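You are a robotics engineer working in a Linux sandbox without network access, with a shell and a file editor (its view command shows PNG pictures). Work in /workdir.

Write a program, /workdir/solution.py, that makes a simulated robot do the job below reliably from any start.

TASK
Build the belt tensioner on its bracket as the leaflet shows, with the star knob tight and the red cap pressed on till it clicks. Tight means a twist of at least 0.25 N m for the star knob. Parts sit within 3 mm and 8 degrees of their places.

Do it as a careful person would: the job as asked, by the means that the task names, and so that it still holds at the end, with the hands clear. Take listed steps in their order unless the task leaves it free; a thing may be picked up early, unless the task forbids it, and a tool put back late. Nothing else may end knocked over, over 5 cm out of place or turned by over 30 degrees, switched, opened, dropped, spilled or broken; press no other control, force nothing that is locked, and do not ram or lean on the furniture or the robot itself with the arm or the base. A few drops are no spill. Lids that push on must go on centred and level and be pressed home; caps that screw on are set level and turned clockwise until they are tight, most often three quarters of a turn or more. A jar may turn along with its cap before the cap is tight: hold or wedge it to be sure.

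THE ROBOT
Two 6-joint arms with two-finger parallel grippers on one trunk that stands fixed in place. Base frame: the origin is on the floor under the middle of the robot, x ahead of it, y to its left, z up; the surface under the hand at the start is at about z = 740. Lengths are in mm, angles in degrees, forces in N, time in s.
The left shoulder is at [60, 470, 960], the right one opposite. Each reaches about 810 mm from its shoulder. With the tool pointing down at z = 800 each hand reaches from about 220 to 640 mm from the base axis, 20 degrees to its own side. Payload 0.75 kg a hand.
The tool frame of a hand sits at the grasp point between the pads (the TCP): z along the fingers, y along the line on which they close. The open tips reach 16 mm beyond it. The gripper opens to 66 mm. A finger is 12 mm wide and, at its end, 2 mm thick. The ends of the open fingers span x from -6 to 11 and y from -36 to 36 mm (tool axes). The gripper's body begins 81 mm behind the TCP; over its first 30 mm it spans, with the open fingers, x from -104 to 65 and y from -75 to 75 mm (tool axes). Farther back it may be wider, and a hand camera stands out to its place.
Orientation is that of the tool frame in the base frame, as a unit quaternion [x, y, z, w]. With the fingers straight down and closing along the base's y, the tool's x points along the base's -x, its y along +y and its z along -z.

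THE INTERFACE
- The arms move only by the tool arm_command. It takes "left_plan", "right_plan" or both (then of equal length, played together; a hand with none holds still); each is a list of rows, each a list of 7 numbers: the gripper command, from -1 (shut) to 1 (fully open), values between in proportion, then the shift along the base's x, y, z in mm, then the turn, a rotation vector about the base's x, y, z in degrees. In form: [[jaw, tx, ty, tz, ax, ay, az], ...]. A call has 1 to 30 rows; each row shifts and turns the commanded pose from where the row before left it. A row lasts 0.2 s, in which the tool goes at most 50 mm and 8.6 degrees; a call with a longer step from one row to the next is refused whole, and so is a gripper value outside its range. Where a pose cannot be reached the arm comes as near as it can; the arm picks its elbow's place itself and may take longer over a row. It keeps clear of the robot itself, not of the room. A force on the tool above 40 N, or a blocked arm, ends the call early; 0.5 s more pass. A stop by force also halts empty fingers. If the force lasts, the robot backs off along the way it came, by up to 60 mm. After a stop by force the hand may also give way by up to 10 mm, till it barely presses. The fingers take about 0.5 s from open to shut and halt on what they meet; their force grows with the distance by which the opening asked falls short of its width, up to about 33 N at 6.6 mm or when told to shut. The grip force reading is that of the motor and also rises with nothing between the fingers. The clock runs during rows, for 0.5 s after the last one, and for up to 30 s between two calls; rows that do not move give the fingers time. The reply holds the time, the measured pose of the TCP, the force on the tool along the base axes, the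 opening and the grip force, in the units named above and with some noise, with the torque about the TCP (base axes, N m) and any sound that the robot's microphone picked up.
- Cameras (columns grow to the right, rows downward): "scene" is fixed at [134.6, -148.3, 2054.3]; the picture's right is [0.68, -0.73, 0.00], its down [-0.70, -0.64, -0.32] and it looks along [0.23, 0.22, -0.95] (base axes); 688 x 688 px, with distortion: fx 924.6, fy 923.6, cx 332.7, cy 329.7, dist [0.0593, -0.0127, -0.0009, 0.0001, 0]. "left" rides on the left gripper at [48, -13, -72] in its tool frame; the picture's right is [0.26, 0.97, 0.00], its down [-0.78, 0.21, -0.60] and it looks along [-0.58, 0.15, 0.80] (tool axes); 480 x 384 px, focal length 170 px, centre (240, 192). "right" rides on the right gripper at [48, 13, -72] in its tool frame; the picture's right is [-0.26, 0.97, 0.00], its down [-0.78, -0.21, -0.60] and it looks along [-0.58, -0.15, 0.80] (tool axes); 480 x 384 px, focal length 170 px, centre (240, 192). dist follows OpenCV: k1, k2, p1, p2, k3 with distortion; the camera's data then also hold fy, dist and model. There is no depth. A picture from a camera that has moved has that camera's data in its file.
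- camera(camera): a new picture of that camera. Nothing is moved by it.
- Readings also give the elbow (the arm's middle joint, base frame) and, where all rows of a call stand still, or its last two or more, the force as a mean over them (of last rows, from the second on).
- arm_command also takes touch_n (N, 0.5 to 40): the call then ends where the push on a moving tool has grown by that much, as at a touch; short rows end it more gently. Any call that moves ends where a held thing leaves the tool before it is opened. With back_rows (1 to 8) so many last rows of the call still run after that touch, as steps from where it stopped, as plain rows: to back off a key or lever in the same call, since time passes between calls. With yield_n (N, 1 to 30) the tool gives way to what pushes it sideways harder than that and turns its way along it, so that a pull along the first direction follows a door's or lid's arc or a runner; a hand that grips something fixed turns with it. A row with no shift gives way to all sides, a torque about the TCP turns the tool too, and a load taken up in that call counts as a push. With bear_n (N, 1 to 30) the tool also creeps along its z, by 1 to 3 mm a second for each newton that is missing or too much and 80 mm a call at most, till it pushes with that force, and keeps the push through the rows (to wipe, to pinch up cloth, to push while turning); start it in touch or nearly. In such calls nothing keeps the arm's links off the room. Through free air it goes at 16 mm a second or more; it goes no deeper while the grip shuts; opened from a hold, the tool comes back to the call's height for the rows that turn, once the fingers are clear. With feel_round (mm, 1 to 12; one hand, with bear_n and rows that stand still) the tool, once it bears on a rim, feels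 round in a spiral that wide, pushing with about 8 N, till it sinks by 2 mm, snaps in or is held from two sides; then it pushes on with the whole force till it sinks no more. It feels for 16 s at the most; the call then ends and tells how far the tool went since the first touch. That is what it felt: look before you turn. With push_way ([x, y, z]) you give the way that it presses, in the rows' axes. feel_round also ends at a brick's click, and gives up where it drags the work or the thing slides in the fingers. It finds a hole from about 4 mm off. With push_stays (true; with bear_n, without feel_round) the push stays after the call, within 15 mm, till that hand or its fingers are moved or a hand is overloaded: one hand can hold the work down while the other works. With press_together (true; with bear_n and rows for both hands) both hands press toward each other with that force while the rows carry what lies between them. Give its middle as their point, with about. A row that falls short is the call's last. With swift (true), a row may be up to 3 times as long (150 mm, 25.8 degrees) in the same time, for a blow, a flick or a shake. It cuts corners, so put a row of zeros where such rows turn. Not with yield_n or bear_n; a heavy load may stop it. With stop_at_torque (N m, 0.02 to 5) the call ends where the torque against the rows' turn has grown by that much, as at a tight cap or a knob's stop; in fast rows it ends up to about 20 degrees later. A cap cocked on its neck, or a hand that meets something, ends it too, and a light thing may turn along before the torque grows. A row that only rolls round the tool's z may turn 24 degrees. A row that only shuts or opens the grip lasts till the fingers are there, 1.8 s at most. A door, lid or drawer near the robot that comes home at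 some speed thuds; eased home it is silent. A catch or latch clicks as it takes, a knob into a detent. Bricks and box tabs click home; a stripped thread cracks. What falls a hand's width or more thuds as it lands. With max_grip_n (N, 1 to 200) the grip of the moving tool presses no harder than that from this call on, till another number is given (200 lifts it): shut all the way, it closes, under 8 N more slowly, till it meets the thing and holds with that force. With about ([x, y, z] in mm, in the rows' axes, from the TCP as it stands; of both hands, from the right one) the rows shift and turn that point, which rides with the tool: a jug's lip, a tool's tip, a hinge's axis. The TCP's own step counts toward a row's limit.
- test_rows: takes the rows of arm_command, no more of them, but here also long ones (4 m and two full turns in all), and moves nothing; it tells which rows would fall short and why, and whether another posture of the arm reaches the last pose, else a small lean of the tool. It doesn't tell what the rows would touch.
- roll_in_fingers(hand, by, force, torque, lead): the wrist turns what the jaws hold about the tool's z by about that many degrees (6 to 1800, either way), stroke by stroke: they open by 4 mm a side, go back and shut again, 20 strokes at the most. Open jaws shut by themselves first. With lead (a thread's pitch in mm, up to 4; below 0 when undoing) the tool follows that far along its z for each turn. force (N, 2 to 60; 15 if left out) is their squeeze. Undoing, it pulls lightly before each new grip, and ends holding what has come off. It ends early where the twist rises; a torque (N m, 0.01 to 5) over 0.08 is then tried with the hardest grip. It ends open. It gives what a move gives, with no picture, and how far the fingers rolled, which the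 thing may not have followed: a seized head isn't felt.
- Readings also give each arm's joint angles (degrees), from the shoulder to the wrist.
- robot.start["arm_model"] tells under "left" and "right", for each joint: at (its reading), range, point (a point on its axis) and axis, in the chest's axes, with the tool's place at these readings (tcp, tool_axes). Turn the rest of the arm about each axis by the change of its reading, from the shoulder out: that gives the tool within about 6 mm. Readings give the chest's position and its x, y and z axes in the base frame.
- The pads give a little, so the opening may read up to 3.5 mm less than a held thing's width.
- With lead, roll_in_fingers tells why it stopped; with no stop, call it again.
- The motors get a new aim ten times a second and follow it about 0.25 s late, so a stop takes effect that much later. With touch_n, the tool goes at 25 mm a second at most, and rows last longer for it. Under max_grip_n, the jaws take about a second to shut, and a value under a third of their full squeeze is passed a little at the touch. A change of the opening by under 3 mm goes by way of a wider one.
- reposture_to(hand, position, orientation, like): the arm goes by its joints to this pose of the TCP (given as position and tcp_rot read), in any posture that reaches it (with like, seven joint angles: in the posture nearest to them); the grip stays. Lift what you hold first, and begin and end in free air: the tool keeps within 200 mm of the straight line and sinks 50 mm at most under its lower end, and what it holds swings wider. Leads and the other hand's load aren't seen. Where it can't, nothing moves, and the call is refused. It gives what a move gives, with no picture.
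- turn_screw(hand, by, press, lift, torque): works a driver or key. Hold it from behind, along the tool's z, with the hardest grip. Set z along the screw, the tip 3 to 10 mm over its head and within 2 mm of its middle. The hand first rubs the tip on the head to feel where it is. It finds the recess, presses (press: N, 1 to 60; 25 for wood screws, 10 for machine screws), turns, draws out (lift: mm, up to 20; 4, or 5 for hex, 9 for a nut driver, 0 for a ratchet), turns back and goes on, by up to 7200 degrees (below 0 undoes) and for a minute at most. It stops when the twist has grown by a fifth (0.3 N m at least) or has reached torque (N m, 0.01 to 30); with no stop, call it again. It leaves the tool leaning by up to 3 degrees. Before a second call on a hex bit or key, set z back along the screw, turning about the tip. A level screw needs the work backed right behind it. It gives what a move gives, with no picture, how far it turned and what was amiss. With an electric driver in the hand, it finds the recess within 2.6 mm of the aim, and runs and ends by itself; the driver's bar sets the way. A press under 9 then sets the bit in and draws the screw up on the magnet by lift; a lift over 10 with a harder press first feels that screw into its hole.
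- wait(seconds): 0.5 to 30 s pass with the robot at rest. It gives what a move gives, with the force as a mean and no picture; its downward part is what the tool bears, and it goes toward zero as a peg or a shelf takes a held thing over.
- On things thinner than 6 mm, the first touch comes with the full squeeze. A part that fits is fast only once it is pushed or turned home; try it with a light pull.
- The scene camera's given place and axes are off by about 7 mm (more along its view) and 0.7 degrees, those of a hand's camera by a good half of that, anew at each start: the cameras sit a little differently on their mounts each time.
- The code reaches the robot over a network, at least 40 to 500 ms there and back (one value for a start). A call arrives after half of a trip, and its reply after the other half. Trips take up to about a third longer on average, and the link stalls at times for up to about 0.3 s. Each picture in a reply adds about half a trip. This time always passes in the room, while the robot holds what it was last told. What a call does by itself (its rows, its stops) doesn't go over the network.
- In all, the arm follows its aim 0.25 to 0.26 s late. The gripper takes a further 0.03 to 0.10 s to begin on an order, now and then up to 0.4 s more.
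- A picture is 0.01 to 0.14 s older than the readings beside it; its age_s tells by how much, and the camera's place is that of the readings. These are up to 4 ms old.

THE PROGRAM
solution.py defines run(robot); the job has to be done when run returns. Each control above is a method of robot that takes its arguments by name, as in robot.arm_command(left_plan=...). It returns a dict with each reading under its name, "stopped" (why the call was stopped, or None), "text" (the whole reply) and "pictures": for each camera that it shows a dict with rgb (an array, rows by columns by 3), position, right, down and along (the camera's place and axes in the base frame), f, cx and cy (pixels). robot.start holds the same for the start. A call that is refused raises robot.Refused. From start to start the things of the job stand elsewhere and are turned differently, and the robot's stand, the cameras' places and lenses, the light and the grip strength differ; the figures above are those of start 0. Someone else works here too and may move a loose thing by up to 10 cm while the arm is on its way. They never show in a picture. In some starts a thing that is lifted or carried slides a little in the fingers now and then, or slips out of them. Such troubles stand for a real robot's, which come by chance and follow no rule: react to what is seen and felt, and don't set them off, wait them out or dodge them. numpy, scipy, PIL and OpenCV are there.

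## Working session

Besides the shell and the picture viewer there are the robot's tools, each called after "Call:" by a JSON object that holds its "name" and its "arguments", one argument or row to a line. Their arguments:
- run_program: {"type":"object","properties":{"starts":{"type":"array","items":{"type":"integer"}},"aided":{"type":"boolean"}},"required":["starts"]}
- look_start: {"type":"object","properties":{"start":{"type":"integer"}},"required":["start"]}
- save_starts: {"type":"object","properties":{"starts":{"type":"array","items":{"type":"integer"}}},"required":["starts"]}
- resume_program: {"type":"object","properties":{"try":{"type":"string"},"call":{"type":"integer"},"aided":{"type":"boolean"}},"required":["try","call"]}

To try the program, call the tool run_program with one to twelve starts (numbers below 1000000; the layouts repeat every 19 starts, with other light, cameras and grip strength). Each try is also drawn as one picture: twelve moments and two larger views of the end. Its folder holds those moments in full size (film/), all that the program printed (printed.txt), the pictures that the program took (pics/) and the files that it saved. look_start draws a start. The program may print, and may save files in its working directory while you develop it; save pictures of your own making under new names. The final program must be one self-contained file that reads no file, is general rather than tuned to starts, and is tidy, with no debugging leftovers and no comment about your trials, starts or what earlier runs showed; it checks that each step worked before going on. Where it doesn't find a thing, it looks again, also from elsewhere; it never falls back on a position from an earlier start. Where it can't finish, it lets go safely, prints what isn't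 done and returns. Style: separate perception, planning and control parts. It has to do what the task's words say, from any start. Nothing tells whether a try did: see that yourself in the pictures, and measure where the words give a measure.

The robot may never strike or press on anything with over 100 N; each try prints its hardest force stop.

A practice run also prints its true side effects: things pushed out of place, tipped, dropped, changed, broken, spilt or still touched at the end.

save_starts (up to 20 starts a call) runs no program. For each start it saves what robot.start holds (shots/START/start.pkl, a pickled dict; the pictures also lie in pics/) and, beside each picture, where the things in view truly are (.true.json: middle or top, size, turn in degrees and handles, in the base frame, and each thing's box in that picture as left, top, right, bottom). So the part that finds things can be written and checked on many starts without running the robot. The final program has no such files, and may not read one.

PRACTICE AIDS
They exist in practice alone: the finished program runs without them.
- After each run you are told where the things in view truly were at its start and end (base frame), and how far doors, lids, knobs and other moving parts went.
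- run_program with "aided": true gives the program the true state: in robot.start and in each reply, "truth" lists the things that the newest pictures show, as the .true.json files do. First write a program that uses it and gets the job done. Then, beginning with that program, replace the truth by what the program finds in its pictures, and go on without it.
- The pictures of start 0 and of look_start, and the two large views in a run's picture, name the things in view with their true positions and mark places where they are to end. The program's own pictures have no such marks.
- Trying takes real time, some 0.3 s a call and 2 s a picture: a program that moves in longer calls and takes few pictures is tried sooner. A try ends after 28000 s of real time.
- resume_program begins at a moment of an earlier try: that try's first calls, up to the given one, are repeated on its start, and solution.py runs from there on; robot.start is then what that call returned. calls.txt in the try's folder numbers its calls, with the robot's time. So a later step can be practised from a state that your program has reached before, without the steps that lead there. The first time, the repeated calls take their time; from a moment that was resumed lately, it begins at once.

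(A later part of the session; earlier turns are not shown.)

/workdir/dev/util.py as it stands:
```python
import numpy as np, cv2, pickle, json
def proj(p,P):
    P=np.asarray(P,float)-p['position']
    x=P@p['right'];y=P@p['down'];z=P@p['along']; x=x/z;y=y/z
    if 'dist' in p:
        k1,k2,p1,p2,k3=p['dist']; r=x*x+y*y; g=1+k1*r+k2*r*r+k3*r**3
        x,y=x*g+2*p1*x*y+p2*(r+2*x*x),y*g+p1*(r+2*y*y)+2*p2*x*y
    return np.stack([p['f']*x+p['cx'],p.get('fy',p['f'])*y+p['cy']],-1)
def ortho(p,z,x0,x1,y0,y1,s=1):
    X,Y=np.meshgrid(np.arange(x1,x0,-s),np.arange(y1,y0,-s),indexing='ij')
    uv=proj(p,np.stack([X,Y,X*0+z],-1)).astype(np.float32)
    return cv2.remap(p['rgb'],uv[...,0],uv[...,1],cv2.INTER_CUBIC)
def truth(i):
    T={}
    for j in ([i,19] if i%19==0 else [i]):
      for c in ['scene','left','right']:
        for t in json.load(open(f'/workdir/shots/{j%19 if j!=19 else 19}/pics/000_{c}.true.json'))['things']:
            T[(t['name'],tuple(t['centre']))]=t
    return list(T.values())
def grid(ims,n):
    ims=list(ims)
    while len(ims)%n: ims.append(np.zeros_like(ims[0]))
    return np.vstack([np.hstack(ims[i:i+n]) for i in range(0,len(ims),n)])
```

View /workdir/view/a.png

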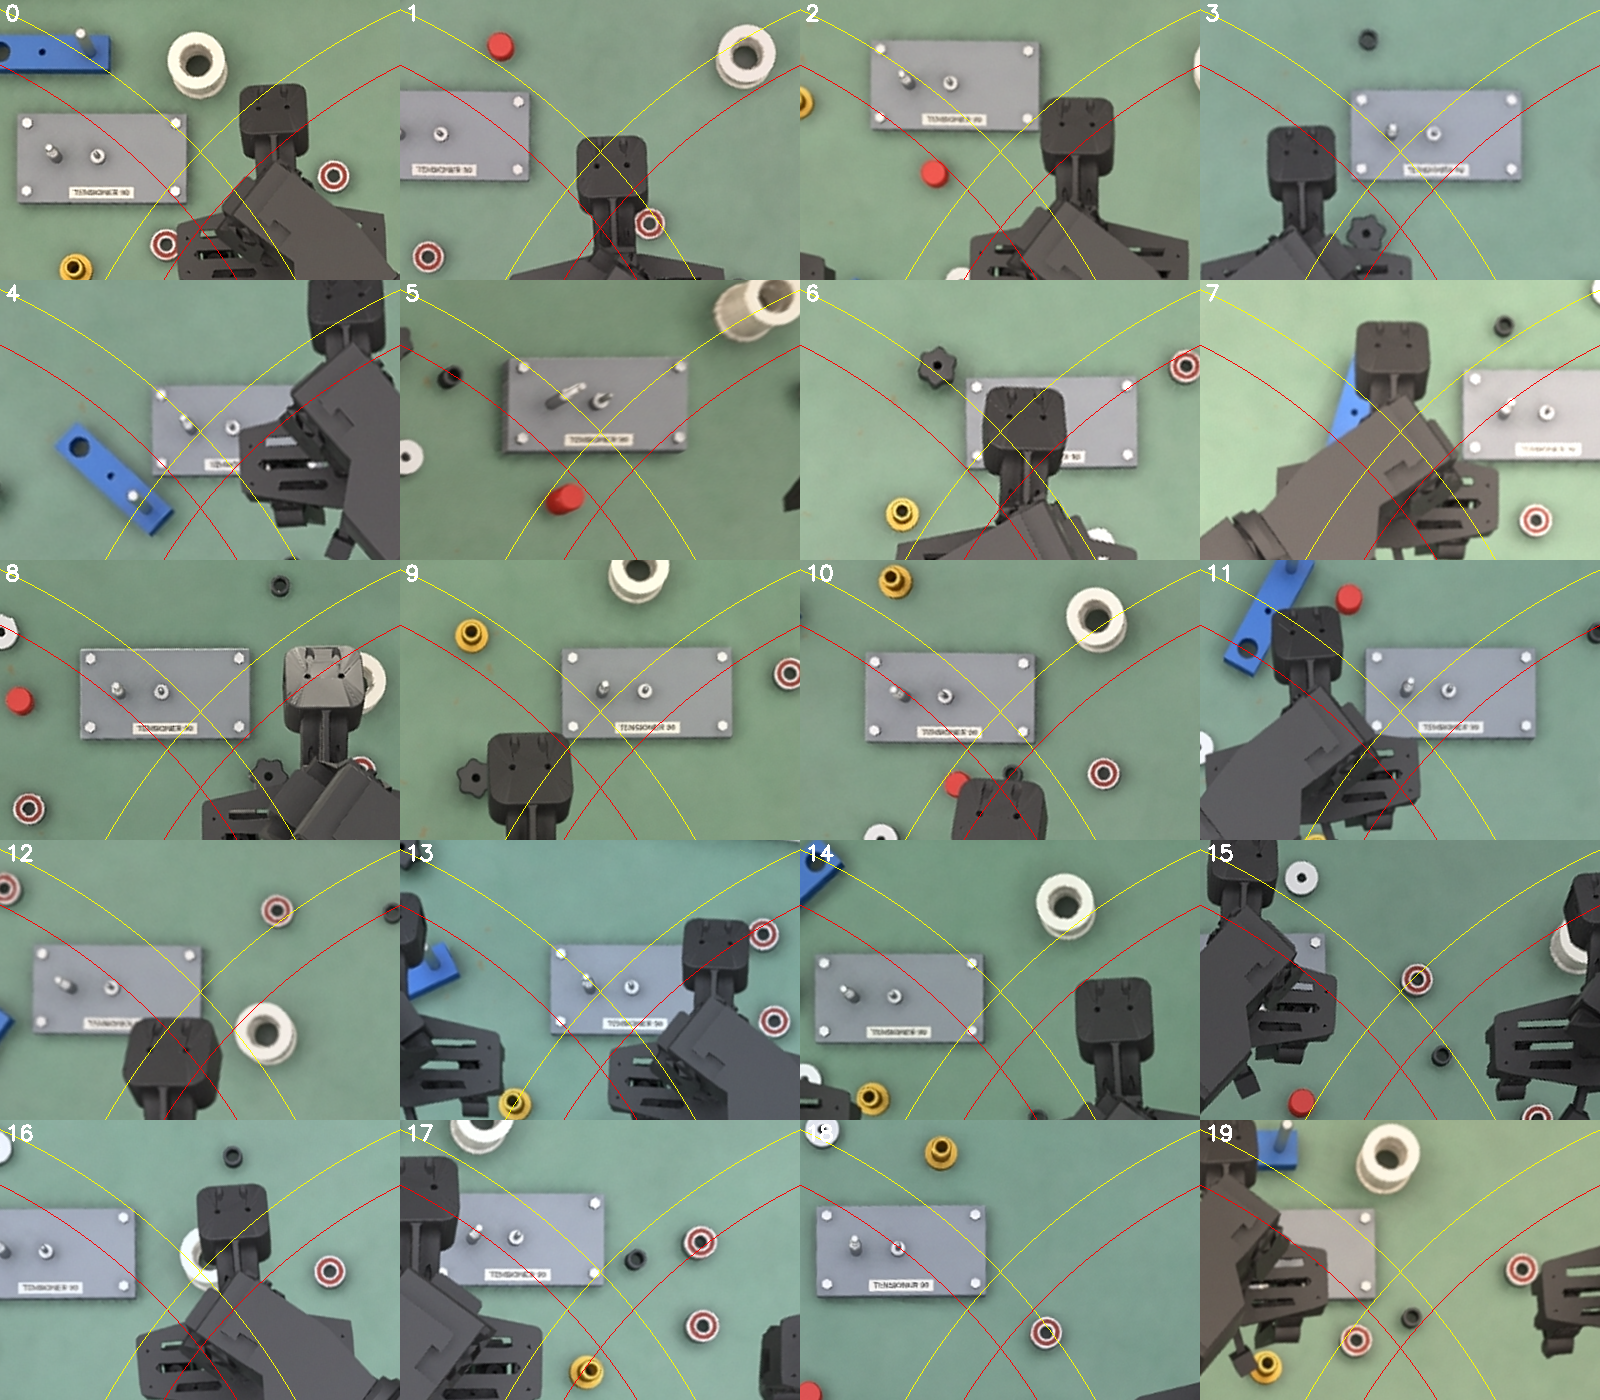

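```bash
cd /workdir; cat > dev/probe_lib.py <<'EOF'
import numpy as np, pickle, time
from scipy.spatial.transform import Rotation as Rot
def Rz(a): c,s=np.cos(np.radians(a)),np.sin(np.radians(a)); return np.array([[c,-s,0],[s,c,0],[0,0,1]])
def Ry(a): c,s=np.cos(np.radians(a)),np.sin(np.radians(a)); return np.array([[c,0,s],[0,1,0],[-s,0,c]])
def Rx(a): c,s=np.cos(np.radians(a)),np.sin(np.radians(a)); return np.array([[1,0,0],[0,c,-s],[0,s,c]])
SH={'left':np.array([60,470,960.]),'right':np.array([60,-470,960.])}; SG={'left':-1,'right':1}
LO=np.array([-175,-104,2,-175,-105,-175.]);HI=np.array([175,70,178,175,126,175.])
def fk(h,q):
    s=SG[h]; A=Rz(s*q[0]); F=A@Ry(q[1]+q[2]); R=F@Rz(s*q[3])@Ry(q[4])@Rz(s*q[5])
    return SH[h]+A@Ry(q[1])@[59.55,0,300]+F[:,2]*300+R[:,2]*199.7,R
def ik(h,p,R):
    s=SG[h]; w=np.array(p)-R[:,2]*199.7-SH[h]; a=np.degrees(np.arctan2(w[1],w[0])); r=np.hypot(w[0],w[1]); d=np.linalg.norm(w); L=np.hypot(59.55,300); off=np.degrees(np.arctan2(59.55,300))
    c=(d*d-L*L-9e4)/(600*L)
    if abs(c)>1: return None
    e=np.arccos(c); up=np.degrees(np.arctan2(r,w[2])-np.arctan2(300*np.sin(e),L+300*c))
    q2=up-off; q4=np.degrees(e)+off; M=(Rz(a)@Ry(q2+q4)).T@R
    return np.array([s*a,q2,q4,s*np.degrees(np.arctan2(M[1,2],M[0,2])),np.degrees(np.arccos(np.clip(M[2,2],-1,1))),s*np.degrees(np.arctan2(M[2,1],-M[2,0]))])
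def lean(h,p,tilt,off=0,roll=0):
    a=np.degrees(np.arctan2(p[1]-SH[h][1],p[0]-SH[h][0]))
    return Rz(a+off)@Ry(180-tilt)@Rz(roll)
class B:
    def __init__(s,robot):
        s.r=robot; s.last=robot.start; s.log=[('start','',{},robot.start,None)]; s.jaw={'left':1.,'right':1.}
        s.cmd={h:s.pose(h) for h in SH}
    def pose(s,h):
        return np.array(s.last[h+'_position']),Rot.from_quat(s.last[h+'_tcp_rot']).as_matrix()
    def q(s,h): return ik(h,*s.pose(h))
    def call(s,name,tag='',**k):
        t=time.time(); o=getattr(s.r,name)(**k)
        if 'left_position' in o: s.last=o
        s.log.append((name,tag,k,{**s.last,**o},dict(s.cmd)))
        s.dt=time.time()-t
        ex={a:b for a,b in o.items() if not a.startswith(('left_','right_','chest','text','truth','pict','time_s','taken')) and 'allow' not in a and b is not None}
        if ex: print('  !',name,ex)
        return o
    def send(s,h,poses,hold=0,tag='',**k):
        rows=[]; p0,R0=s.cmd[h]
        for p,R in poses:
            rows.append([s.jaw[h],*(p-p0),*Rot.from_matrix(R@R0.T).as_rotvec(degrees=True)]); p0,R0=p,R
        rows+=[[s.jaw[h],0,0,0,0,0,0]]*hold
        s.cmd[h]=(p0,R0)
        while rows:
            o=s.call('arm_command',tag,**{h+'_plan':[list(map(float,r)) for r in rows[:30]]},**k); rows=rows[30:]
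        return o
    def goq(s,h,q,hold=0,**k):
        q=np.array(q,float); assert (q>LO+1.5).all() and (q<HI-1.5).all(),q
        q0=ik(h,*s.cmd[h]); n=1
        while True:
            P=[fk(h,q0+(q-q0)*t) for t in np.linspace(0,1,n+1)]
            if all(np.linalg.norm(a[0]-b[0])<45 and Rot.from_matrix(a[1]@b[1].T).magnitude()<np.radians(8.3) for a,b in zip(P,P[1:])): break
            n+=1
        o=s.send(h,P[1:],hold,**k)
        print(h,'q',np.round(q,1),'dq',np.round(s.q(h)-q,2),'dp',np.round(s.pose(h)[0]-P[-1][0],1),'F',o[h+'_force'],o[h+'_moment'],'t',o['time_s'],'dt %.1f'%s.dt)
        return o
    def go(s,h,p,R,**k): return s.goq(h,ik(h,p,R),**k)
    def pic(s,c,tag=''): return s.call('camera',tag,camera=c)['pictures'][c]
    def save(s,name='log.pkl'):
        pickle.dump(s.log,open(name,'wb'))
EOF
cat dev/probe_lib.py > solution.py; cat >> solution.py <<'EOF'
def ok(h,p,R):
    q=ik(h,p,R); return q is not None and (q>LO+3).all() and (q<HI-3).all() and q[2]>18
def run(robot):
    b=B(robot)
    try: work(b,robot)
    finally: b.save()
def work(b,robot):
    first=abs(robot.start['left_position'][0]-309.4)<.2
    S=np.array([503,145,0.]) if first else np.array([530,-2,0.])
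    PARK=[-10,-10,100,0,90,0]
    b.goq('right',PARK)
    if first:
        for roll in (90,0):
            b.goq('left',[30,-40,135,0,8,roll]); b.pic('scene','shape')
    b.goq('left',PARK); b.pic('scene','clear')
    for h in (['left'] if first else ['left','right']):
        o=12*SG[h]
        p=S+[0,0,880]
        p=p+(SH[h]-p)*[.15,.15,0]
        q=ik(h,p,lean(h,p,25,o,180)); 
        b.goq(h,PARK[:5]+[q[5]])
        b.goq(h,q); b.pic(h,'view')
        for d,t,oo in [((0,0,860),30,12),((0,-20,830),30,12),((0,0,830),30,30),((-20,-30,830),25,12),((-20,0,830),10,12),((0,0,830),0,50),((0,-40,830),0,90),((0,-40,830),0,140),((0,-30,830),0,180),((0,-30,830),0,230),((0,-30,830),0,270),((0,-30,830),0,180),((0,-30,830),0,90),((0,0,830),28,12)]:
            p=S+d; R=lean(h,p,t,oo*SG[h],180)
            if ok(h,p,R): b.go(h,p,R); b.pic(h,'view')
        b.pic('scene','over')
        q=ik(h,*b.cmd[h])
        for j in range(6):
            for d in (1,-1):
                dq=np.zeros(6); dq[j]=d*(1.0 if j<3 else 3)
                if j==1 and d==1: dq[j]=.5
                b.goq(h,q+dq); b.pic(h,'joint')
        for jaw in (0,-.5,-1,1):
            b.jaw[h]=jaw; b.send(h,[],1); b.pic(h,'jaw'); print(jaw,b.last[h+'_finger_gap'],b.last[h+'_gripper_force'])
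        p=S+[0,0,900]; p=p+(SH[h]-p)*[.15,.15,0]
        b.go(h,p,lean(h,p,25,o,180))
        b.goq(h,PARK[:5]+[q[5]])
EOF
```

```text
(no output)
```

Call:
{"name": "run_program", "arguments": {
  "starts": [0,9],
  "aided": true
}}

```text
start 0: the program ran to its end; ended at 86 s after 73 calls; force stops 0; side effects: none; picture: runs/004_start0/film.png
truly, at the start (base frame, mm): flanged bush middle [408.0, 126.0, 750.0], turned 137.0 degrees; tensioner arm middle [625.0, 157.0, 771.0], turned -90.0 degrees; axle spacer middle [456.0, -21.0, 745.0], turned -93.0 degrees; sealed bearing middle [433.0, 35.0, 745.0], turned -161.0 degrees; flanged idler middle [611.0, 4.0, 755.0], turned -109.0 degrees; sealed bearing middle [503.0, -132.0, 745.0], turned 87.0 degrees; star knob middle [336.0, 283.0, 752.0], turned 171.0 degrees; retaining cap middle [383.0, -249.0, 747.0], turned 125.0 degrees
truly, at the end (base frame, mm): flanged bush middle [408.0, 126.0, 750.0], turned 137.0 degrees; tensioner arm middle [625.0, 157.0, 771.0], turned -90.0 degrees; clamp washer middle [480.0, 419.0, 744.0], turned 0.0 degrees; axle spacer middle [456.0, -21.0, 745.0], turned -93.0 degrees; sealed bearing middle [433.0, 35.0, 745.0], turned -161.0 degrees; flanged idler middle [611.0, 4.0, 755.0], turned -109.0 degrees; sealed bearing middle [503.0, -132.0, 745.0], turned 87.0 degrees; star knob middle [336.0, 283.0, 752.0], turned 171.0 degrees; retaining cap middle [383.0, -249.0, 747.0], turned 125.0 degrees
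 -4.1] [-0.11, -0.13, 0.03] t 52.2 dt 3.7
left q [ 33.8  32.9  92.3  14.3  28.3 154.5] dq [ 0.36  1.43 -0.68 -3.25  1.67  2.84] dp [ -3.9   3.6 -13.1] F [7.8, -4.7, -3.4] [0.11, 0.1, -0.05] t 55.7 dt 3.4
left q [ 34.8  32.9  92.3  14.3  28.3 154.5] dq [ 0.31  1.35 -0.6  -3.19  1.55  3.36] dp [ -3.5   4.  -12.6] F [4.8, -2.7, -3.8] [-0.13, -0.14, 0.03] t 57.7 dt 1.3
left q [ 32.8  32.9  92.3  14.3  28.3 154.5] dq [ 0.5   1.21 -0.39 -3.57  1.52  3.63] dp [ -5.1   3.4 -12.5] F [6.5, -2.8, -4.2] [-0.03, 0.06, 0.0] t 59.2 dt 1.3
left q [ 33.8  33.4  92.3  14.3  28.3 154.5] dq [ 0.49  0.72 -0.17 -3.41  1.1   3.4 ] dp [-4.   3.  -8.4] F [3.1, -1.9, -2.0] [0.0, -0.12, 0.01] t 60.8 dt 1.5
left q [ 33.8  31.9  92.3  14.3  28.3 154.5] dq [ 0.44  1.5  -0.29 -2.85  1.59  2.69] dp [ -6.3   3.6 -15.8] F [1.8, -1.9, -3.9] [-0.01, -0.2, 0.0] t 62.4 dt 1.3
left q [ 33.8  32.9  93.3  14.3  28.3 154.5] dq [ 0.47  0.45 -0.83 -3.19  1.49  3.52] dp [-1.3  0.7 -2.6] F [2.7, -1.6, -0.5] [-0.1, -0.08, 0.03] t 63.9 dt 1.2
left q [ 33.8  32.9  91.3  14.3  28.3 154.5] dq [ 0.39  0.44  0.18 -2.77  1.54  3.09] dp [-6.4  4.1 -8.5] F [-2.2, 2.1, -0.8] [0.06, 0.09, -0.03] t 65.6 dt 1.6
left q [ 33.8  32.9  92.3  17.3  28.3 154.5] dq [ 0.36  0.43 -0.53 -3.07  1.49  2.99] dp [-2.6  2.1 -4.3] F [2.9, -1.8, 0.5] [0.15, 0.15, -0.08] t 67.1 dt 1.2
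left q [ 33.8  32.9  92.3  11.3  28.3 154.5] dq [ 0.42  0.42 -0.38 -2.91  1.26  3.46] dp [-2.6  1.9 -4.4] F [-0.1, 0.9, -0.2] [-0.07, -0.05, 0.05] t 68.7 dt 2.4
left q [ 33.8  32.9  92.3  14.3  31.3 154.5] dq [ 0.41  0.46 -0.51 -3.07  1.41  3.05] dp [-2.3  2.5 -4.3] F [0.1, -0.5, -0.3] [-0.05, -0.15, 0.01] t 70.1 dt 1.2
left q [ 33.8  32.9  92.3  14.3  25.3 154.5] dq [ 0.51  0.39 -0.13 -2.81  1.36  2.69] dp [-5.   1.3 -6. ] F [2.9, -2.6, 0.5] [0.1, 0.13, -0.07] t 71.6 dt 1.3
left q [ 33.8  32.9  92.3  14.3  28.3 157.5] dq [ 0.48  0.38 -0.15 -3.28  1.04  3.18] dp [-3.3  2.4 -5.3] F [0.6, 0.2, -1.2] [-0.07, -0.19, -0.01] t 73.3 dt 1.7
left q [ 33.8  32.9  92.3  14.3  28.3 151.5] dq [ 0.44  0.4  -0.27 -3.12  1.44  3.16] dp [-3.8  2.5 -5.3] F [0.6, -0.8, 0.9] [0.11, 0.09, -0.04] t 74.8 dt 1.2
0 33.1 0.0
-0.5 15.7 0.0
-1 0.0 25.7
1 66.0 0.0
left q [ 33.7  13.7 107.7  10.8  34.8 157.8] dq [ 0.36  1.15 -0.79 -2.31  1.13  2.1 ] dp [ 0.1  1.3 -6.9] F [5.2, -3.4, -2.1] [-0.14, -0.12, 0.07] t 83.7 dt 1.6
left q [-10.  -10.  100.    0.   90.  154.5] dq [ 0.94  1.74 -1.02 -0.86  0.94  0.65] dp [ 3.8 -1.4 -4. ] F [1.6, 0.1, -2.2] [-0.04, -0.19, -0.02] t 86.3 dt 3.5

start 9: the program ran to its end; ended at 101 s after 99 calls; force stops 0; side effects: none; picture: runs/004_start9/film.png
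truly, at the start (base frame, mm): flanged bush middle [578.0, 124.0, 750.0], turned 70.0 degrees; tensioner arm middle [429.0, 374.0, 771.0], turned 167.0 degrees; clamp washer middle [413.0, 237.0, 744.0], turned -55.0 degrees; axle spacer middle [350.0, -123.0, 745.0], turned 71.0 degrees; sealed bearing middle [538.0, -192.0, 745.0], turned 30.0 degrees; flanged idler middle [639.0, -41.0, 755.0], turned 32.0 degrees; sealed bearing middle [585.0, -249.0, 745.0], turned 1.0 degrees; star knob middle [434.0, 120.0, 752.0], turned 70.0 degrees; retaining cap middle [434.0, -257.0, 747.0], turned -6.0 degrees
truly, at the end (base frame, mm): flanged bush middle [578.0, 124.0, 750.0], turned 70.0 degrees; tensioner arm middle [429.0, 374.0, 771.0], turned 167.0 degrees; clamp washer middle [413.0, 237.0, 744.0], turned -55.0 degrees; axle spacer middle [350.0, -123.0, 745.0], turned 71.0 degrees; sealed bearing middle [538.0, -192.0, 745.0], turned 30.0 degrees; flanged idler middle [639.0, -41.0, 755.0], turned 32.0 degrees; sealed bearing middle [585.0, -249.0, 745.0], turned 1.0 degrees; star knob middle [434.0, 120.0, 752.0], turned 70.0 degrees; retaining cap middle [434.0, -257.0, 747.0], turned -6.0 degrees
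9, 0.16, -0.03] t 69.1 dt 1.7
right q [ 42.9  55.6  48.7   8.7  48.7 161.9] dq [ 0.32  0.55 -0.67 -1.97  1.97  1.67] dp [-2.9 -3.9 -5.6] F [-10.4, -7.8, 1.3] [0.05, -0.11, -0.02] t 70.6 dt 1.3
right q [ 43.9  55.6  48.7   8.7  48.7 161.9] dq [ 0.09  0.75 -1.05 -1.49  1.87  1.37] dp [-0.7 -3.8 -5.1] F [-2.5, -1.6, 0.6] [-0.14, 0.03, 0.04] t 72.5 dt 1.2
right q [ 41.9  55.6  48.7   8.7  48.7 161.9] dq [ 0.09  0.84 -1.37 -1.49  2.34  1.2 ] dp [-1.1 -3.9 -4.7] F [-8.2, -7.9, 0.5] [0.02, -0.11, 0.02] t 74.0 dt 1.1
right q [ 42.9  56.1  48.7   8.7  48.7 161.9] dq [ 0.13  0.51 -1.29 -1.48  1.98  1.26] dp [-0.2 -2.6 -0.8] F [-2.5, -1.6, 2.1] [-0.15, 0.08, 0.02] t 75.5 dt 1.2
right q [ 42.9  54.6  48.7   8.7  48.7 161.9] dq [ 0.15  2.01 -1.27 -1.47  2.06  1.28] dp [ -3.1  -4.9 -18.5] F [2.8, 2.2, -2.0] [0.04, -0.08, -0.07] t 76.9 dt 1.1
right q [ 42.9  55.6  49.7   8.7  48.7 161.9] dq [ 0.12  0.92 -1.01 -1.46  1.62  1.21] dp [-0.9 -3.5 -6.9] F [4.9, 4.4, 0.3] [-0.02, 0.12, -0.03] t 78.4 dt 1.2
right q [ 42.9  55.6  47.7   8.7  48.7 161.9] dq [ 0.17  1.   -1.24 -1.62  2.1   1.31] dp [-1.6 -3.6 -7.2] F [-9.6, -8.1, 1.4] [0.09, -0.04, -0.05] t 79.8 dt 1.1
right q [ 42.9  55.6  48.7  11.7  48.7 161.9] dq [ 0.15  0.98 -1.19 -2.23  1.81  1.75] dp [ 0.  -4.5 -7.2] F [5.1, 4.2, 0.6] [-0.1, 0.06, 0.06] t 81.3 dt 1.1
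right q [ 42.9  55.6  48.7   5.7  48.7 161.9] dq [ 0.21  1.   -0.82 -1.4   1.88  1.67] dp [-2.8 -3.9 -9.3] F [-3.2, -2.8, 0.1] [0.15, -0.02, -0.05] t 82.7 dt 1.1
right q [ 42.9  55.6  48.7   8.7  51.7 161.9] dq [ 0.19  1.08 -0.98 -1.5   1.48  1.28] dp [-1.3 -3.2 -8.5] F [3.4, 4.6, 0.7] [0.03, -0.14, 0.01] t 84.2 dt 1.1
right q [ 42.9  55.6  48.7   8.7  45.7 161.9] dq [ 0.21  1.06 -0.3  -1.57  1.67  1.37] dp [ -4.   -5.1 -13.6] F [6.7, 5.7, -1.2] [-0.07, 0.09, 0.0] t 85.7 dt 1.1
right q [ 42.9  55.6  48.7   8.7  48.7 164.9] dq [ 0.2   0.94  0.14 -1.36  1.16  0.89] dp [ -4.3  -5.2 -13.9] F [0.2, -0.2, -2.3] [0.04, -0.11, -0.03] t 87.1 dt 1.1
right q [ 42.9  55.6  48.7   8.7  48.7 158.9] dq [ 0.23  0.95  0.07 -1.6   1.36  1.59] dp [ -4.4  -5.6 -13.9] F [1.4, 1.7, -0.2] [0.08, -0.04, -0.05] t 88.6 dt 1.0
0 33.1 0.0
-0.5 17.0 0.1
-1 0.2 25.4
1 65.8 0.1
right q [ 42.8  30.1  81.2   8.4  44.7 161.2] dq [ 0.44  1.76 -1.15 -1.67  1.74  1.33] dp [ -2.   -0.9 -12.9] F [5.8, 6.4, -1.1] [-0.01, 0.12, 0.04] t 97.3 dt 1.2
right q [-10.  -10.  100.    0.   90.  161.9] dq [ 0.8   1.44 -1.76 -0.79  1.67  0.64] dp [3.2 1.  1.5] F [5.5, -2.0, 2.6] [0.07, -0.14, 0.0] t 100.9 dt 2.7
```

```bash
ls /workdir/runs
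```

```text
002_start5
003_start0
004_start0
004_start9
```

```bash
cd /workdir; head -24 runs/004_start0/printed.txt | cut -c1-170; python3 -c "
import sys; sys.path.insert(0,'dev')
from util import *
L=pickle.load(open('runs/004_start0/log.pkl','rb'))
ims=[o['pictures']['left']['rgb'][:,:,::-1] for n,t,k,o,c in L if t in('view','jaw')]
cv2.imwrite('view/a.png',grid(ims[:12]+ims[-4:],4))
ims=[o['pictures']['scene']['rgb'][:,:,::-1] for n,t,k,o,c in L if t in('shape','clear','over')]
cv2.imwrite('view/b.png',grid(ims,2))
"
```

```text
right q [-10. -10. 100.   0.  90.   0.] dq [-0.13  0.85 -1.77  0.64  1.44 -0.02] dp [2.9 1.  4.7] F [5.9, -1.3, 2.6] [0.01, 0.23, -0.01] t 3.1 dt 3.5
left q [ 30. -40. 135.   0.   8.  90.] dq [ 0.04  0.31 -0.2  -2.75  0.36  2.69] dp [ 1.5  0.5 -1.3] F [4.0, -0.6, 1.6] [0.07, 0.17, 0.02] t 6.6 dt 3.7
left q [ 30. -40. 135.   0.   8.   0.] dq [ -1.01   0.31  -0.09  14.04   0.62 -13.81] dp [ 0.2 -1.4 -2.3] F [1.9, -0.5, -1.5] [-0.16, -0.13, 0.01] t 10.0 dt 3.8
left q [-10. -10. 100.   0.  90.   0.] dq [-0.95 -0.24  0.13  0.91  0.2  -1.08] dp [-1.9  1.6  0.6] F [-4.2, -1.1, -2.3] [-0.02, -0.1, -0.04] t 13.6 dt 3.2
left q [-10.  -10.  100.    0.   90.  156.6] dq [ 0.5   0.37 -0.79 -1.01  1.44  0.36] dp [-1.7  0.6  2.2] F [-5.0, 0.1, -3.6] [0.11, -0.16, -0.02] t 18.6 dt 4.7
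left q [ 33.7  15.8 109.1  11.8  31.4 156.6] dq [ 0.44 -0.58 -0.92 -2.81  2.6   2.57] dp [-2.   1.7  5.7] F [0.5, -0.1, 2.5] [0.12, 0.13, -0.06] t 21.5 dt 2.8
left q [ 33.6  29.2  93.   14.9  29.4 154.2] dq [ 0.4  -0.52  0.48 -3.15  2.    3.1 ] dp [-7.2  5.1 -2.1] F [-3.7, 2.1, 2.4] [0.12, 0.14, -0.07] t 23.3 dt 1.4
left q [ 35.3  34.3  90.6  16.2  26.9 152.8] dq [ 0.59 -0.8   0.64 -3.97  1.9   3.98] dp [-7.8  4.5 -0.2] F [-5.5, 2.4, 2.0] [0.14, 0.09, -0.11] t 24.8 dt 1.4
left q [ 30.1  34.5  90.2  31.4  34.4 120.9] dq [ 0.54 -0.43  0.44 -3.34  0.2   3.49] dp [-3.9  2.6 -1.3] F [-5.2, 4.0, 0.9] [-0.01, -0.21, 0.03] t 26.6 dt 2.0
left q [ 37.9  34.3  88.7  10.9  33.2 158. ] dq [ 0.43 -0.02 -0.21 -2.01  1.61  2.09] dp [-4.1  1.8 -1.3] F [-5.8, 4.6, 1.5] [-0.14, -0.08, 0.03] t 28.3 dt 1.3
left q [ 36.7  37.8  78.6   2.7  53.8 165.7] dq [ 0.23  0.2  -0.41 -1.1   1.55  0.94] dp [-2.3  2.8 -0.7] F [-5.3, 5.3, 0.7] [-0.13, -0.1, 0.03] t 30.1 dt 1.5
left q [ 36.3  47.9  59.1   0.   73.1 130. ] dq [ 0.45 -0.46  1.24 -0.91 -0.19  0.88] dp [-4.4  1.7 -1.8] F [-7.4, 6.8, 0.8] [-0.18, -0.11, 0.03] t 32.4 dt 2.2
left q [39.5 54.6 46.   0.  79.4 90. ] dq [ 0.2  -0.86  2.21 -1.05 -1.32  0.83] dp [-1.6  3.4 -2.7] F [-9.0, 7.8, -0.1] [-0.07, -0.19, 0.01] t 34.9 dt 2.3
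left q [39.5 54.6 46.   0.  79.4 40. ] dq [ 0.08 -0.95  2.43  0.09 -1.55  0.  ] dp [-3.3  1.3 -3. ] F [-2.2, 1.8, 0.8] [-0.01, -0.1, -0.01] t 37.6 dt 2.4
left q [38.7 52.7 49.7 -0.  77.5  0. ] dq [-0.17  1.08  0.83  0.65 -0.07 -0.41] dp [ -5.2   3.5 -14.8] F [7.0, -6.6, -1.9] [0.13, 0.05, -0.05] t 39.9 dt 2.4
left q [ 38.7  52.7  49.7  -0.   77.5 -50. ] dq [-0.25  1.04 -0.45  0.84  1.45 -0.26] dp [-4.5  3.  -7.9] F [-5.3, 3.1, -0.8] [-0.13, -0.19, 0.02] t 42.6 dt 2.5
left q [ 38.7  52.7  49.7  -0.   77.5 -90. ] dq [-0.3   0.99 -1.69  0.76  2.58 -0.04] dp [-2.5  2.5 -1.1] F [-2.1, 2.2, 1.2] [0.01, 0.09, 0.03] t 45.1 dt 2.4
left q [38.7 52.7 49.7 -0.  77.5  0. ] dq [-0.36  1.01  1.02  1.02 -0.19 -0.57] dp [ -5.1   4.1 -15.1] F [9.6, -7.6, -1.8] [0.08, 0.13, -0.01] t 48.7 dt 3.2
left q [38.7 52.7 49.7  0.  77.5 90. ] dq [-0.06  0.79  1.56 -0.29 -0.71 -0.1 ] dp [ -4.3   5.5 -15.7] F [2.5, -2.3, -4.1] [-0.11, -0.13, 0.03] t 52.2 dt 3.7
left q [ 33.8  32.9  92.3  14.3  28.3 154.5] dq [ 0.36  1.43 -0.68 -3.25  1.67  2.84] dp [ -3.9   3.6 -13.1] F [7.8, -4.7, -3.4] [0.11, 0.1, -0.05] t 55.7 dt 3.4
left q [ 34.8  32.9  92.3  14.3  28.3 154.5] dq [ 0.31  1.35 -0.6  -3.19  1.55  3.36] dp [ -3.5   4.  -12.6] F [4.8, -2.7, -3.8] [-0.13, -0.14, 0.03] t 57.7 dt 1.3
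left q [ 32.8  32.9  92.3  14.3  28.3 154.5] dq [ 0.5   1.21 -0.39 -3.57  1.52  3.63] dp [ -5.1   3.4 -12.5] F [6.5, -2.8, -4.2] [-0.03, 0.06, 0.0] t 59.2 dt 1.3
left q [ 33.8  33.4  92.3  14.3  28.3 154.5] dq [ 0.49  0.72 -0.17 -3.41  1.1   3.4 ] dp [-4.   3.  -8.4] F [3.1, -1.9, -2.0] [0.0, -0.12, 0.01] t 60.8 dt 1.5
left q [ 33.8  31.9  92.3  14.3  28.3 154.5] dq [ 0.44  1.5  -0.29 -2.85  1.59  2.69] dp [ -6.3   3.6 -15.8] F [1.8, -1.9, -3.9] [-0.01, -0.2, 0.0] t 62.4 dt 1.3
```

View /workdir/view/a.png

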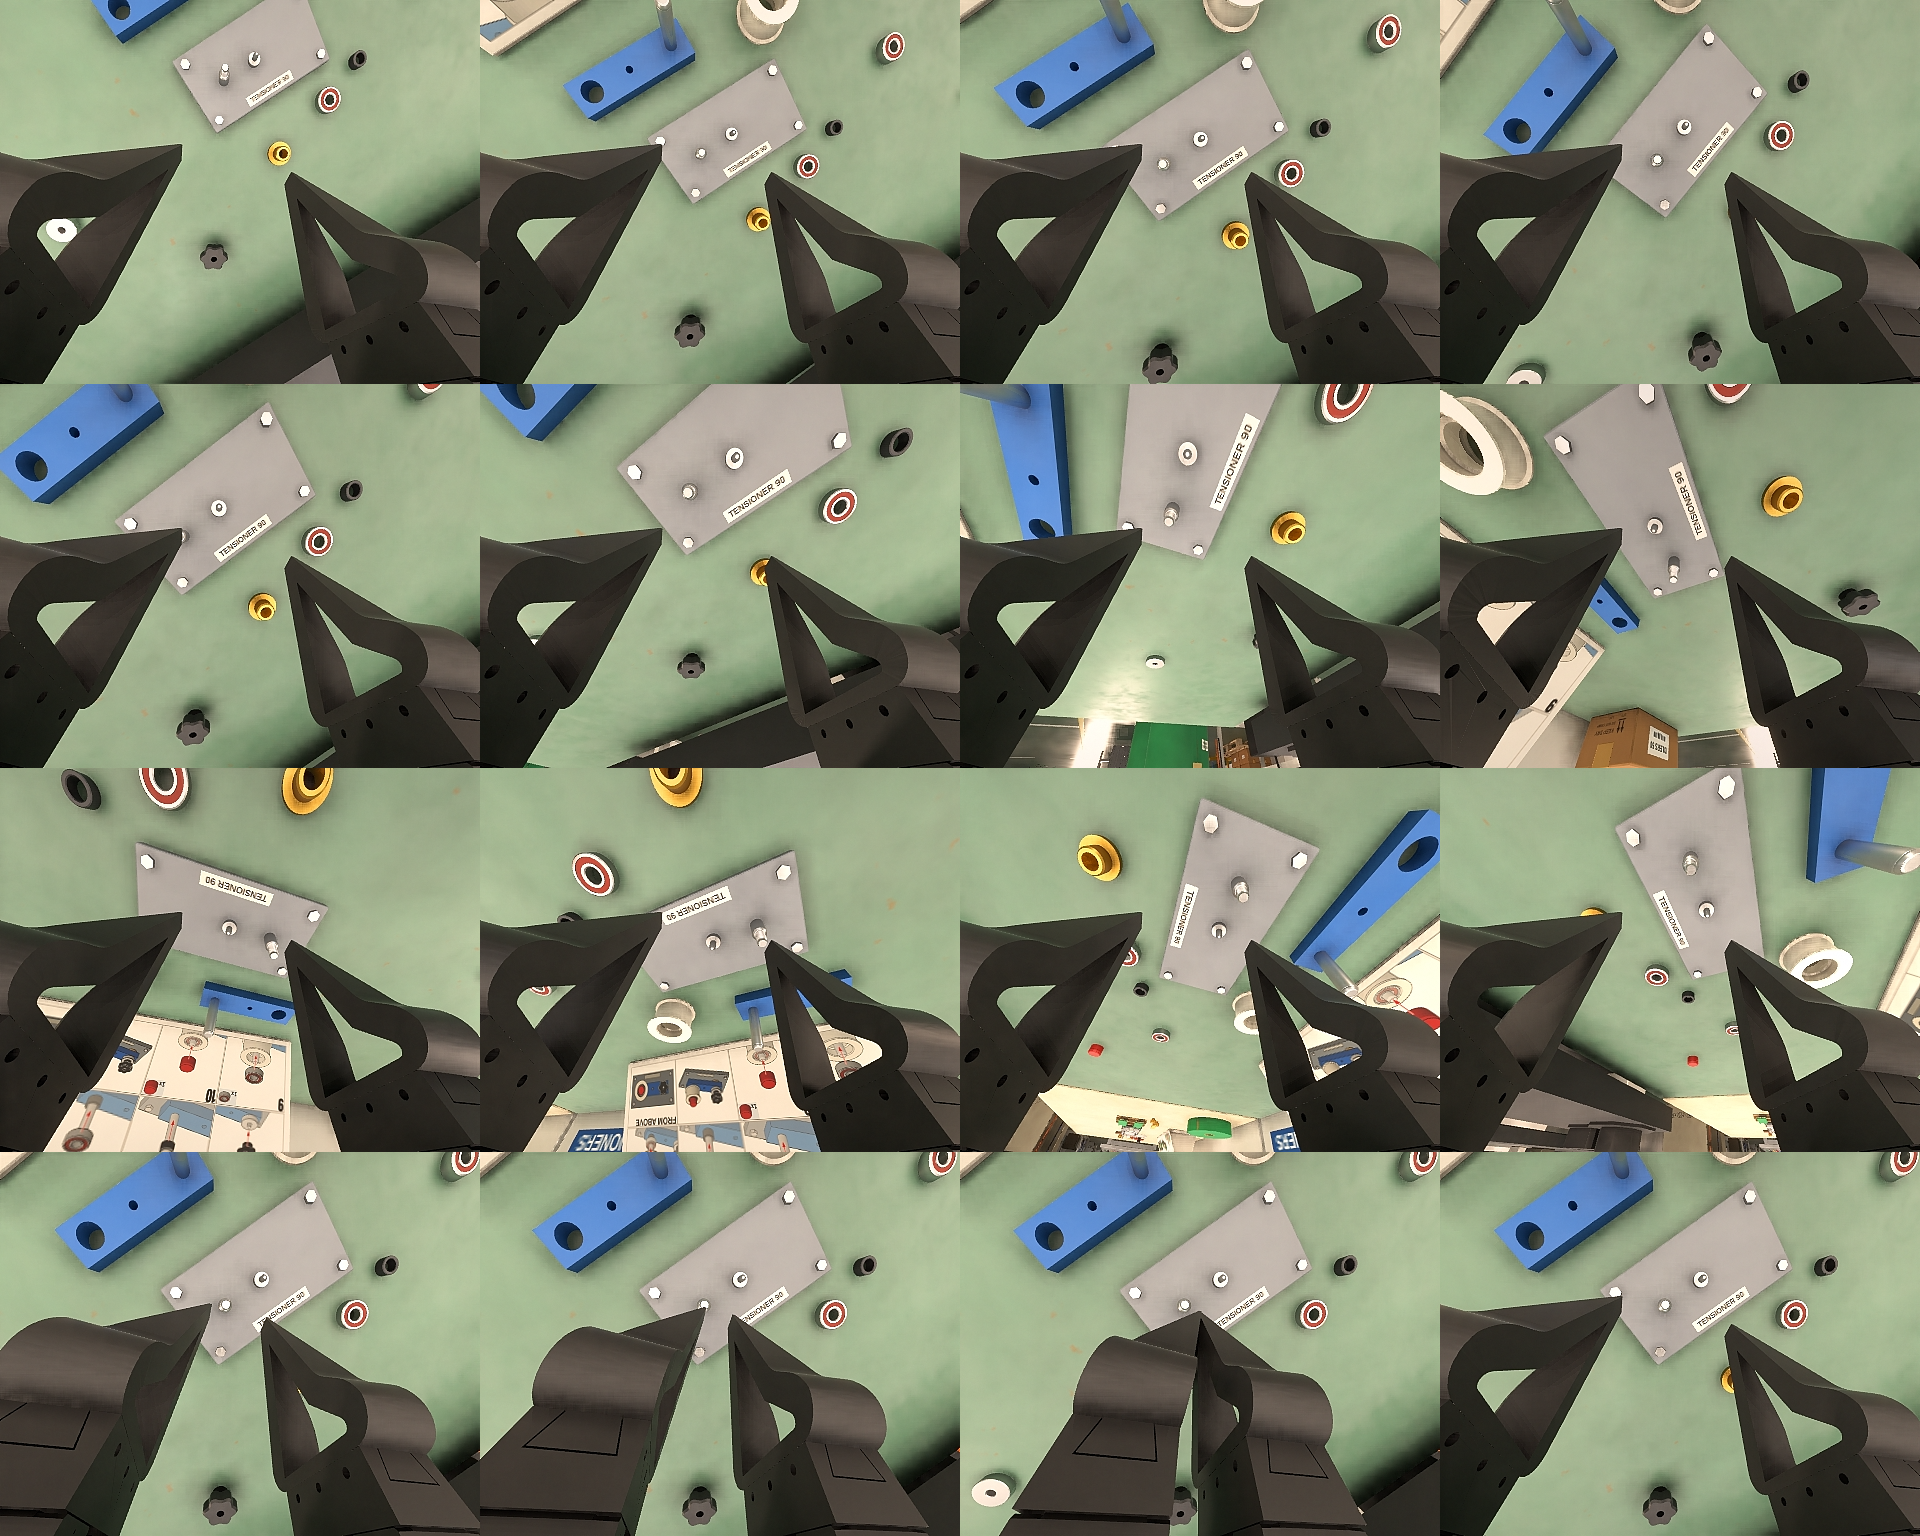

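View /workdir/view/b.png

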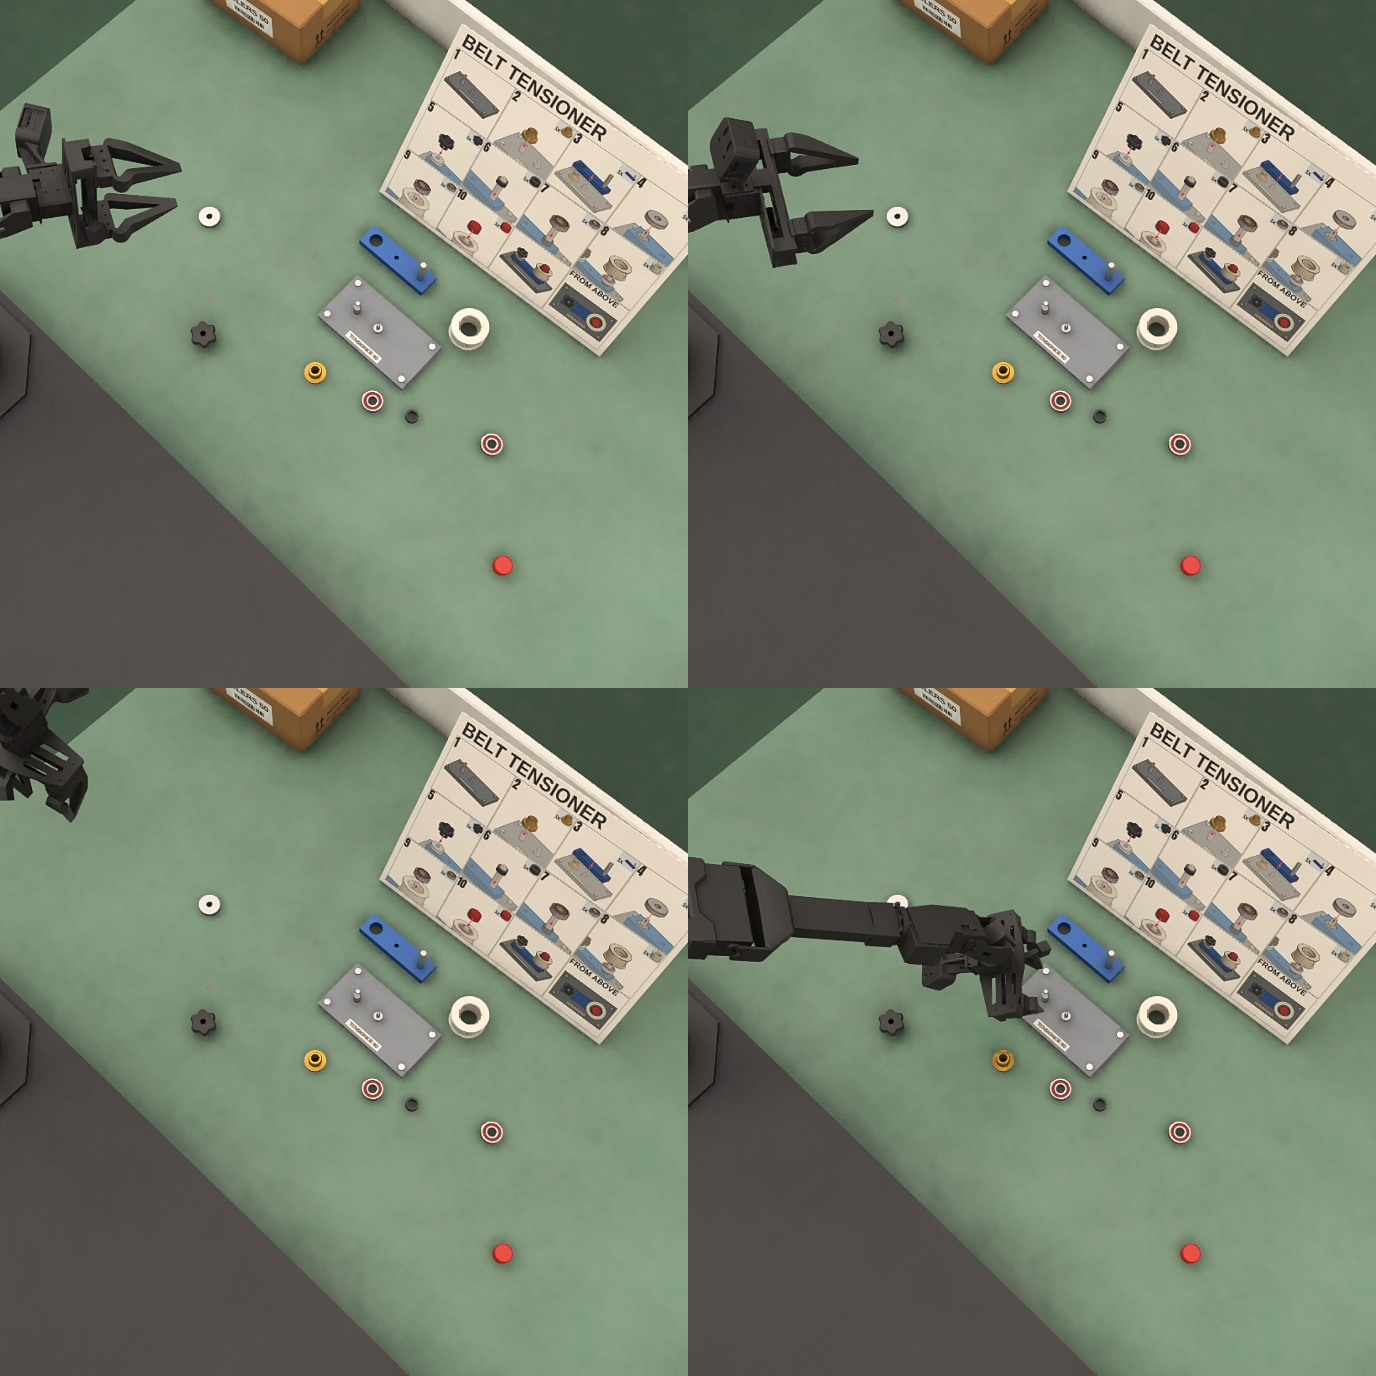

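```bash
cd /workdir; cat dev/probe_lib.py > solution.py; cat >> solution.py <<'EOF'
def ok(h,p,R):
    q=ik(h,p,R); return q is not None and (q>LO+3).all() and (q<HI-3).all() and q[2]>18
def run(robot):
    b=B(robot)
    for h in SH: b.cmd[h]=(b.cmd[h][0],Ry(180))
    try: work(b,robot)
    finally: b.save()
    print('\n'*3+'.'*3000)
def work(b,robot):
    PARK=[-10,-10,100,0,90,0]
    b.goq('right',PARK); b.goq('left',PARK); b.pic('scene','clear')
    T={t['name'].split()[-1]+str(int(t['centre'][1]>0)):np.array(t['centre']) for t in b.log[-1][3]['truth']}
    T['stud']=np.array([527,205,775.])
    for h,names in (('left',['bush1','bearing1','stud','knob1','arm1']),('right',['spacer0','idler0'])):
        for n in names:
            c=T[n]*[1,1,0]; u=(SH[h]-c)*[1,1,0]; u/=np.linalg.norm(u)
            z={'stud':815,'arm1':835,'idler0':800,'knob1':790}.get(n,780)
            back={'arm1':20,'idler0':20}.get(n,0)
            p=c+u*30+[0,0,870]; b.go(h,p,lean(h,p,25))
            p=c+u*back+[0,0,z]; b.go(h,p,lean(h,p,35)); b.pic(h,n)
            p=c+u*(back-25)+[0,0,z+5]; b.go(h,p,lean(h,p,25)); b.pic(h,n)
            p=c+u*30+[0,0,870]; b.go(h,p,lean(h,p,25))
        b.goq(h,PARK); b.goq(h,PARK[:5]+[155])
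        for n in names:
            c=T[n]*[1,1,0]; u=(SH[h]-c)*[1,1,0]; u/=np.linalg.norm(u)
            z={'stud':815,'arm1':835,'idler0':800,'knob1':790}.get(n,780)
            t=np.interp(np.linalg.norm((SH[h]-c)[:2]),[400,550],[10,28])
            p=c+[0,0,870]; b.go(h,p,lean(h,p,t,12*SG[h],180)); b.pic(h,n)
            p=c+[0,0,z]; b.go(h,p,lean(h,p,t,12*SG[h],180)); b.pic(h,n)
            p=c+[0,0,870]; b.go(h,p,lean(h,p,t,12*SG[h],180))
        b.goq(h,PARK[:5]+[155])
EOF
python3 -c "
import sys; sys.path.insert(0,'dev')
from util import *
from probe_lib import *
L=pickle.load(open('runs/004_start9/log.pkl','rb'))
for n,t,k,o,c in L[::9]:
  for h in SH:
    q=np.delete(o[h+'_joint angles'],2); p,R=fk(h,q); R1=Rot.from_quat(o[h+'_tcp_rot']).as_matrix()
    s=''
    if h in o['pictures']:
        P=o['pictures'][h]; s=str(np.round(R1.T@(P['position']-o[h+'_position']),1))+str(np.round(R1.T@np.array([P['right'],P['down'],P['along']]).T,3).T.tolist())
    if s: print(h,np.round(p-o[h+'_position'],1),np.round(Rot.from_matrix(R@R1.T).as_rotvec(degrees=True),2),s)
for i in range(6):
  o=pickle.load(open(f'shots/{i}/start.pkl','rb'))
  for h in SH:
    R1=Rot.from_quat(o[h+'_tcp_rot']).as_matrix();P=o['pictures'][h]; print(h,o[h+'_tcp_rot'],str(np.round(R1.T@(P['position']-o[h+'_position']),1))+str(np.round(R1.T@np.array([P['right'],P['down'],P['along']]).T,3).T.tolist()))
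"
```

```text
left [-0.1 -0.  -0.3] [ 0.1   0.1  -0.06] [ 47.6 -14.  -72.8][[0.258, 0.966, -0.002], [-0.776, 0.206, -0.597], [-0.576, 0.155, 0.802]]
right [ 0.2 -0.4  0.2] [-0.07  0.04  0.06] [ 48.6  12.  -72.4][[-0.255, 0.967, 0.0], [-0.776, -0.204, -0.597], [-0.577, -0.152, 0.803]]
left [ 0.3 -0.   0.3] [-0.07 -0.05 -0.05] [ 48.3 -12.5 -71.1][[0.257, 0.966, 0.001], [-0.774, 0.206, -0.599], [-0.579, 0.153, 0.801]]
left [0.1 0.  0.2] [ 0.06 -0.05  0.01] [ 49.8 -12.6 -72.3][[0.258, 0.966, 0.002], [-0.774, 0.208, -0.598], [-0.578, 0.152, 0.802]]
right [-0.2 -0.1 -0.1] [-0.03  0.01  0.01] [ 48.2  13.6 -72.6][[-0.255, 0.967, 0.0], [-0.778, -0.205, -0.595], [-0.575, -0.152, 0.804]]
right [0.3 0.3 0.5] [ 0.11 -0.03  0.08] [ 47.4  12.8 -72.5][[-0.252, 0.968, -0.001], [-0.775, -0.202, -0.598], [-0.579, -0.15, 0.801]]
left [0.001, 1.0, 0.004, -0.004] [ 49.1 -12.4 -72.6][[0.256, 0.967, -0.0], [-0.775, 0.205, -0.597], [-0.577, 0.153, 0.802]]
right [-0.003, 1.0, -0.007, -0.005] [ 48.2  13.4 -72.2][[-0.257, 0.966, 0.0], [-0.775, -0.206, -0.598], [-0.578, -0.154, 0.802]]
left [0.001, 1.0, 0.002, -0.009] [ 47.3 -11.9 -73. ][[0.256, 0.967, -0.001], [-0.775, 0.205, -0.598], [-0.578, 0.154, 0.802]]
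right [-0.002, 1.0, -0.007, -0.004] [ 47.6  12.6 -72.4][[-0.257, 0.966, -0.0], [-0.776, -0.207, -0.596], [-0.576, -0.153, 0.803]]
left [0.002, 1.0, 0.006, -0.005] [ 47.9 -12.3 -72.6][[0.256, 0.967, 0.001], [-0.775, 0.206, -0.597], [-0.577, 0.152, 0.802]]
right [-0.002, 1.0, -0.007, -0.004] [ 47.8  12.8 -72. ][[-0.258, 0.966, 0.001], [-0.776, -0.206, -0.596], [-0.576, -0.154, 0.803]]
left [0.002, 1.0, 0.007, -0.005] [ 48.  -13.9 -73. ][[0.257, 0.966, 0.0], [-0.777, 0.207, -0.595], [-0.575, 0.152, 0.804]]
right [-0.001, 1.0, -0.003, -0.007] [ 48.9  12.5 -72.1][[-0.256, 0.967, -0.0], [-0.776, -0.206, -0.596], [-0.576, -0.153, 0.803]]
left [0.002, 1.0, 0.006, -0.005] [ 47.8 -11.9 -73.1][[0.256, 0.967, -0.0], [-0.776, 0.205, -0.597], [-0.577, 0.153, 0.803]]
right [-0.002, 1.0, -0.005, -0.005] [ 47.4  13.1 -72.2][[-0.258, 0.966, 0.001], [-0.776, -0.207, -0.596], [-0.576, -0.154, 0.803]]
left [0.002, 1.0, 0.006, -0.005] [ 47.2 -12.4 -72.9][[0.256, 0.967, -0.001], [-0.776, 0.205, -0.596], [-0.576, 0.153, 0.803]]
right [-0.002, 1.0, -0.006, -0.004] [ 47.8  12.6 -72.2][[-0.256, 0.967, -0.001], [-0.776, -0.206, -0.596], [-0.576, -0.152, 0.803]]
```

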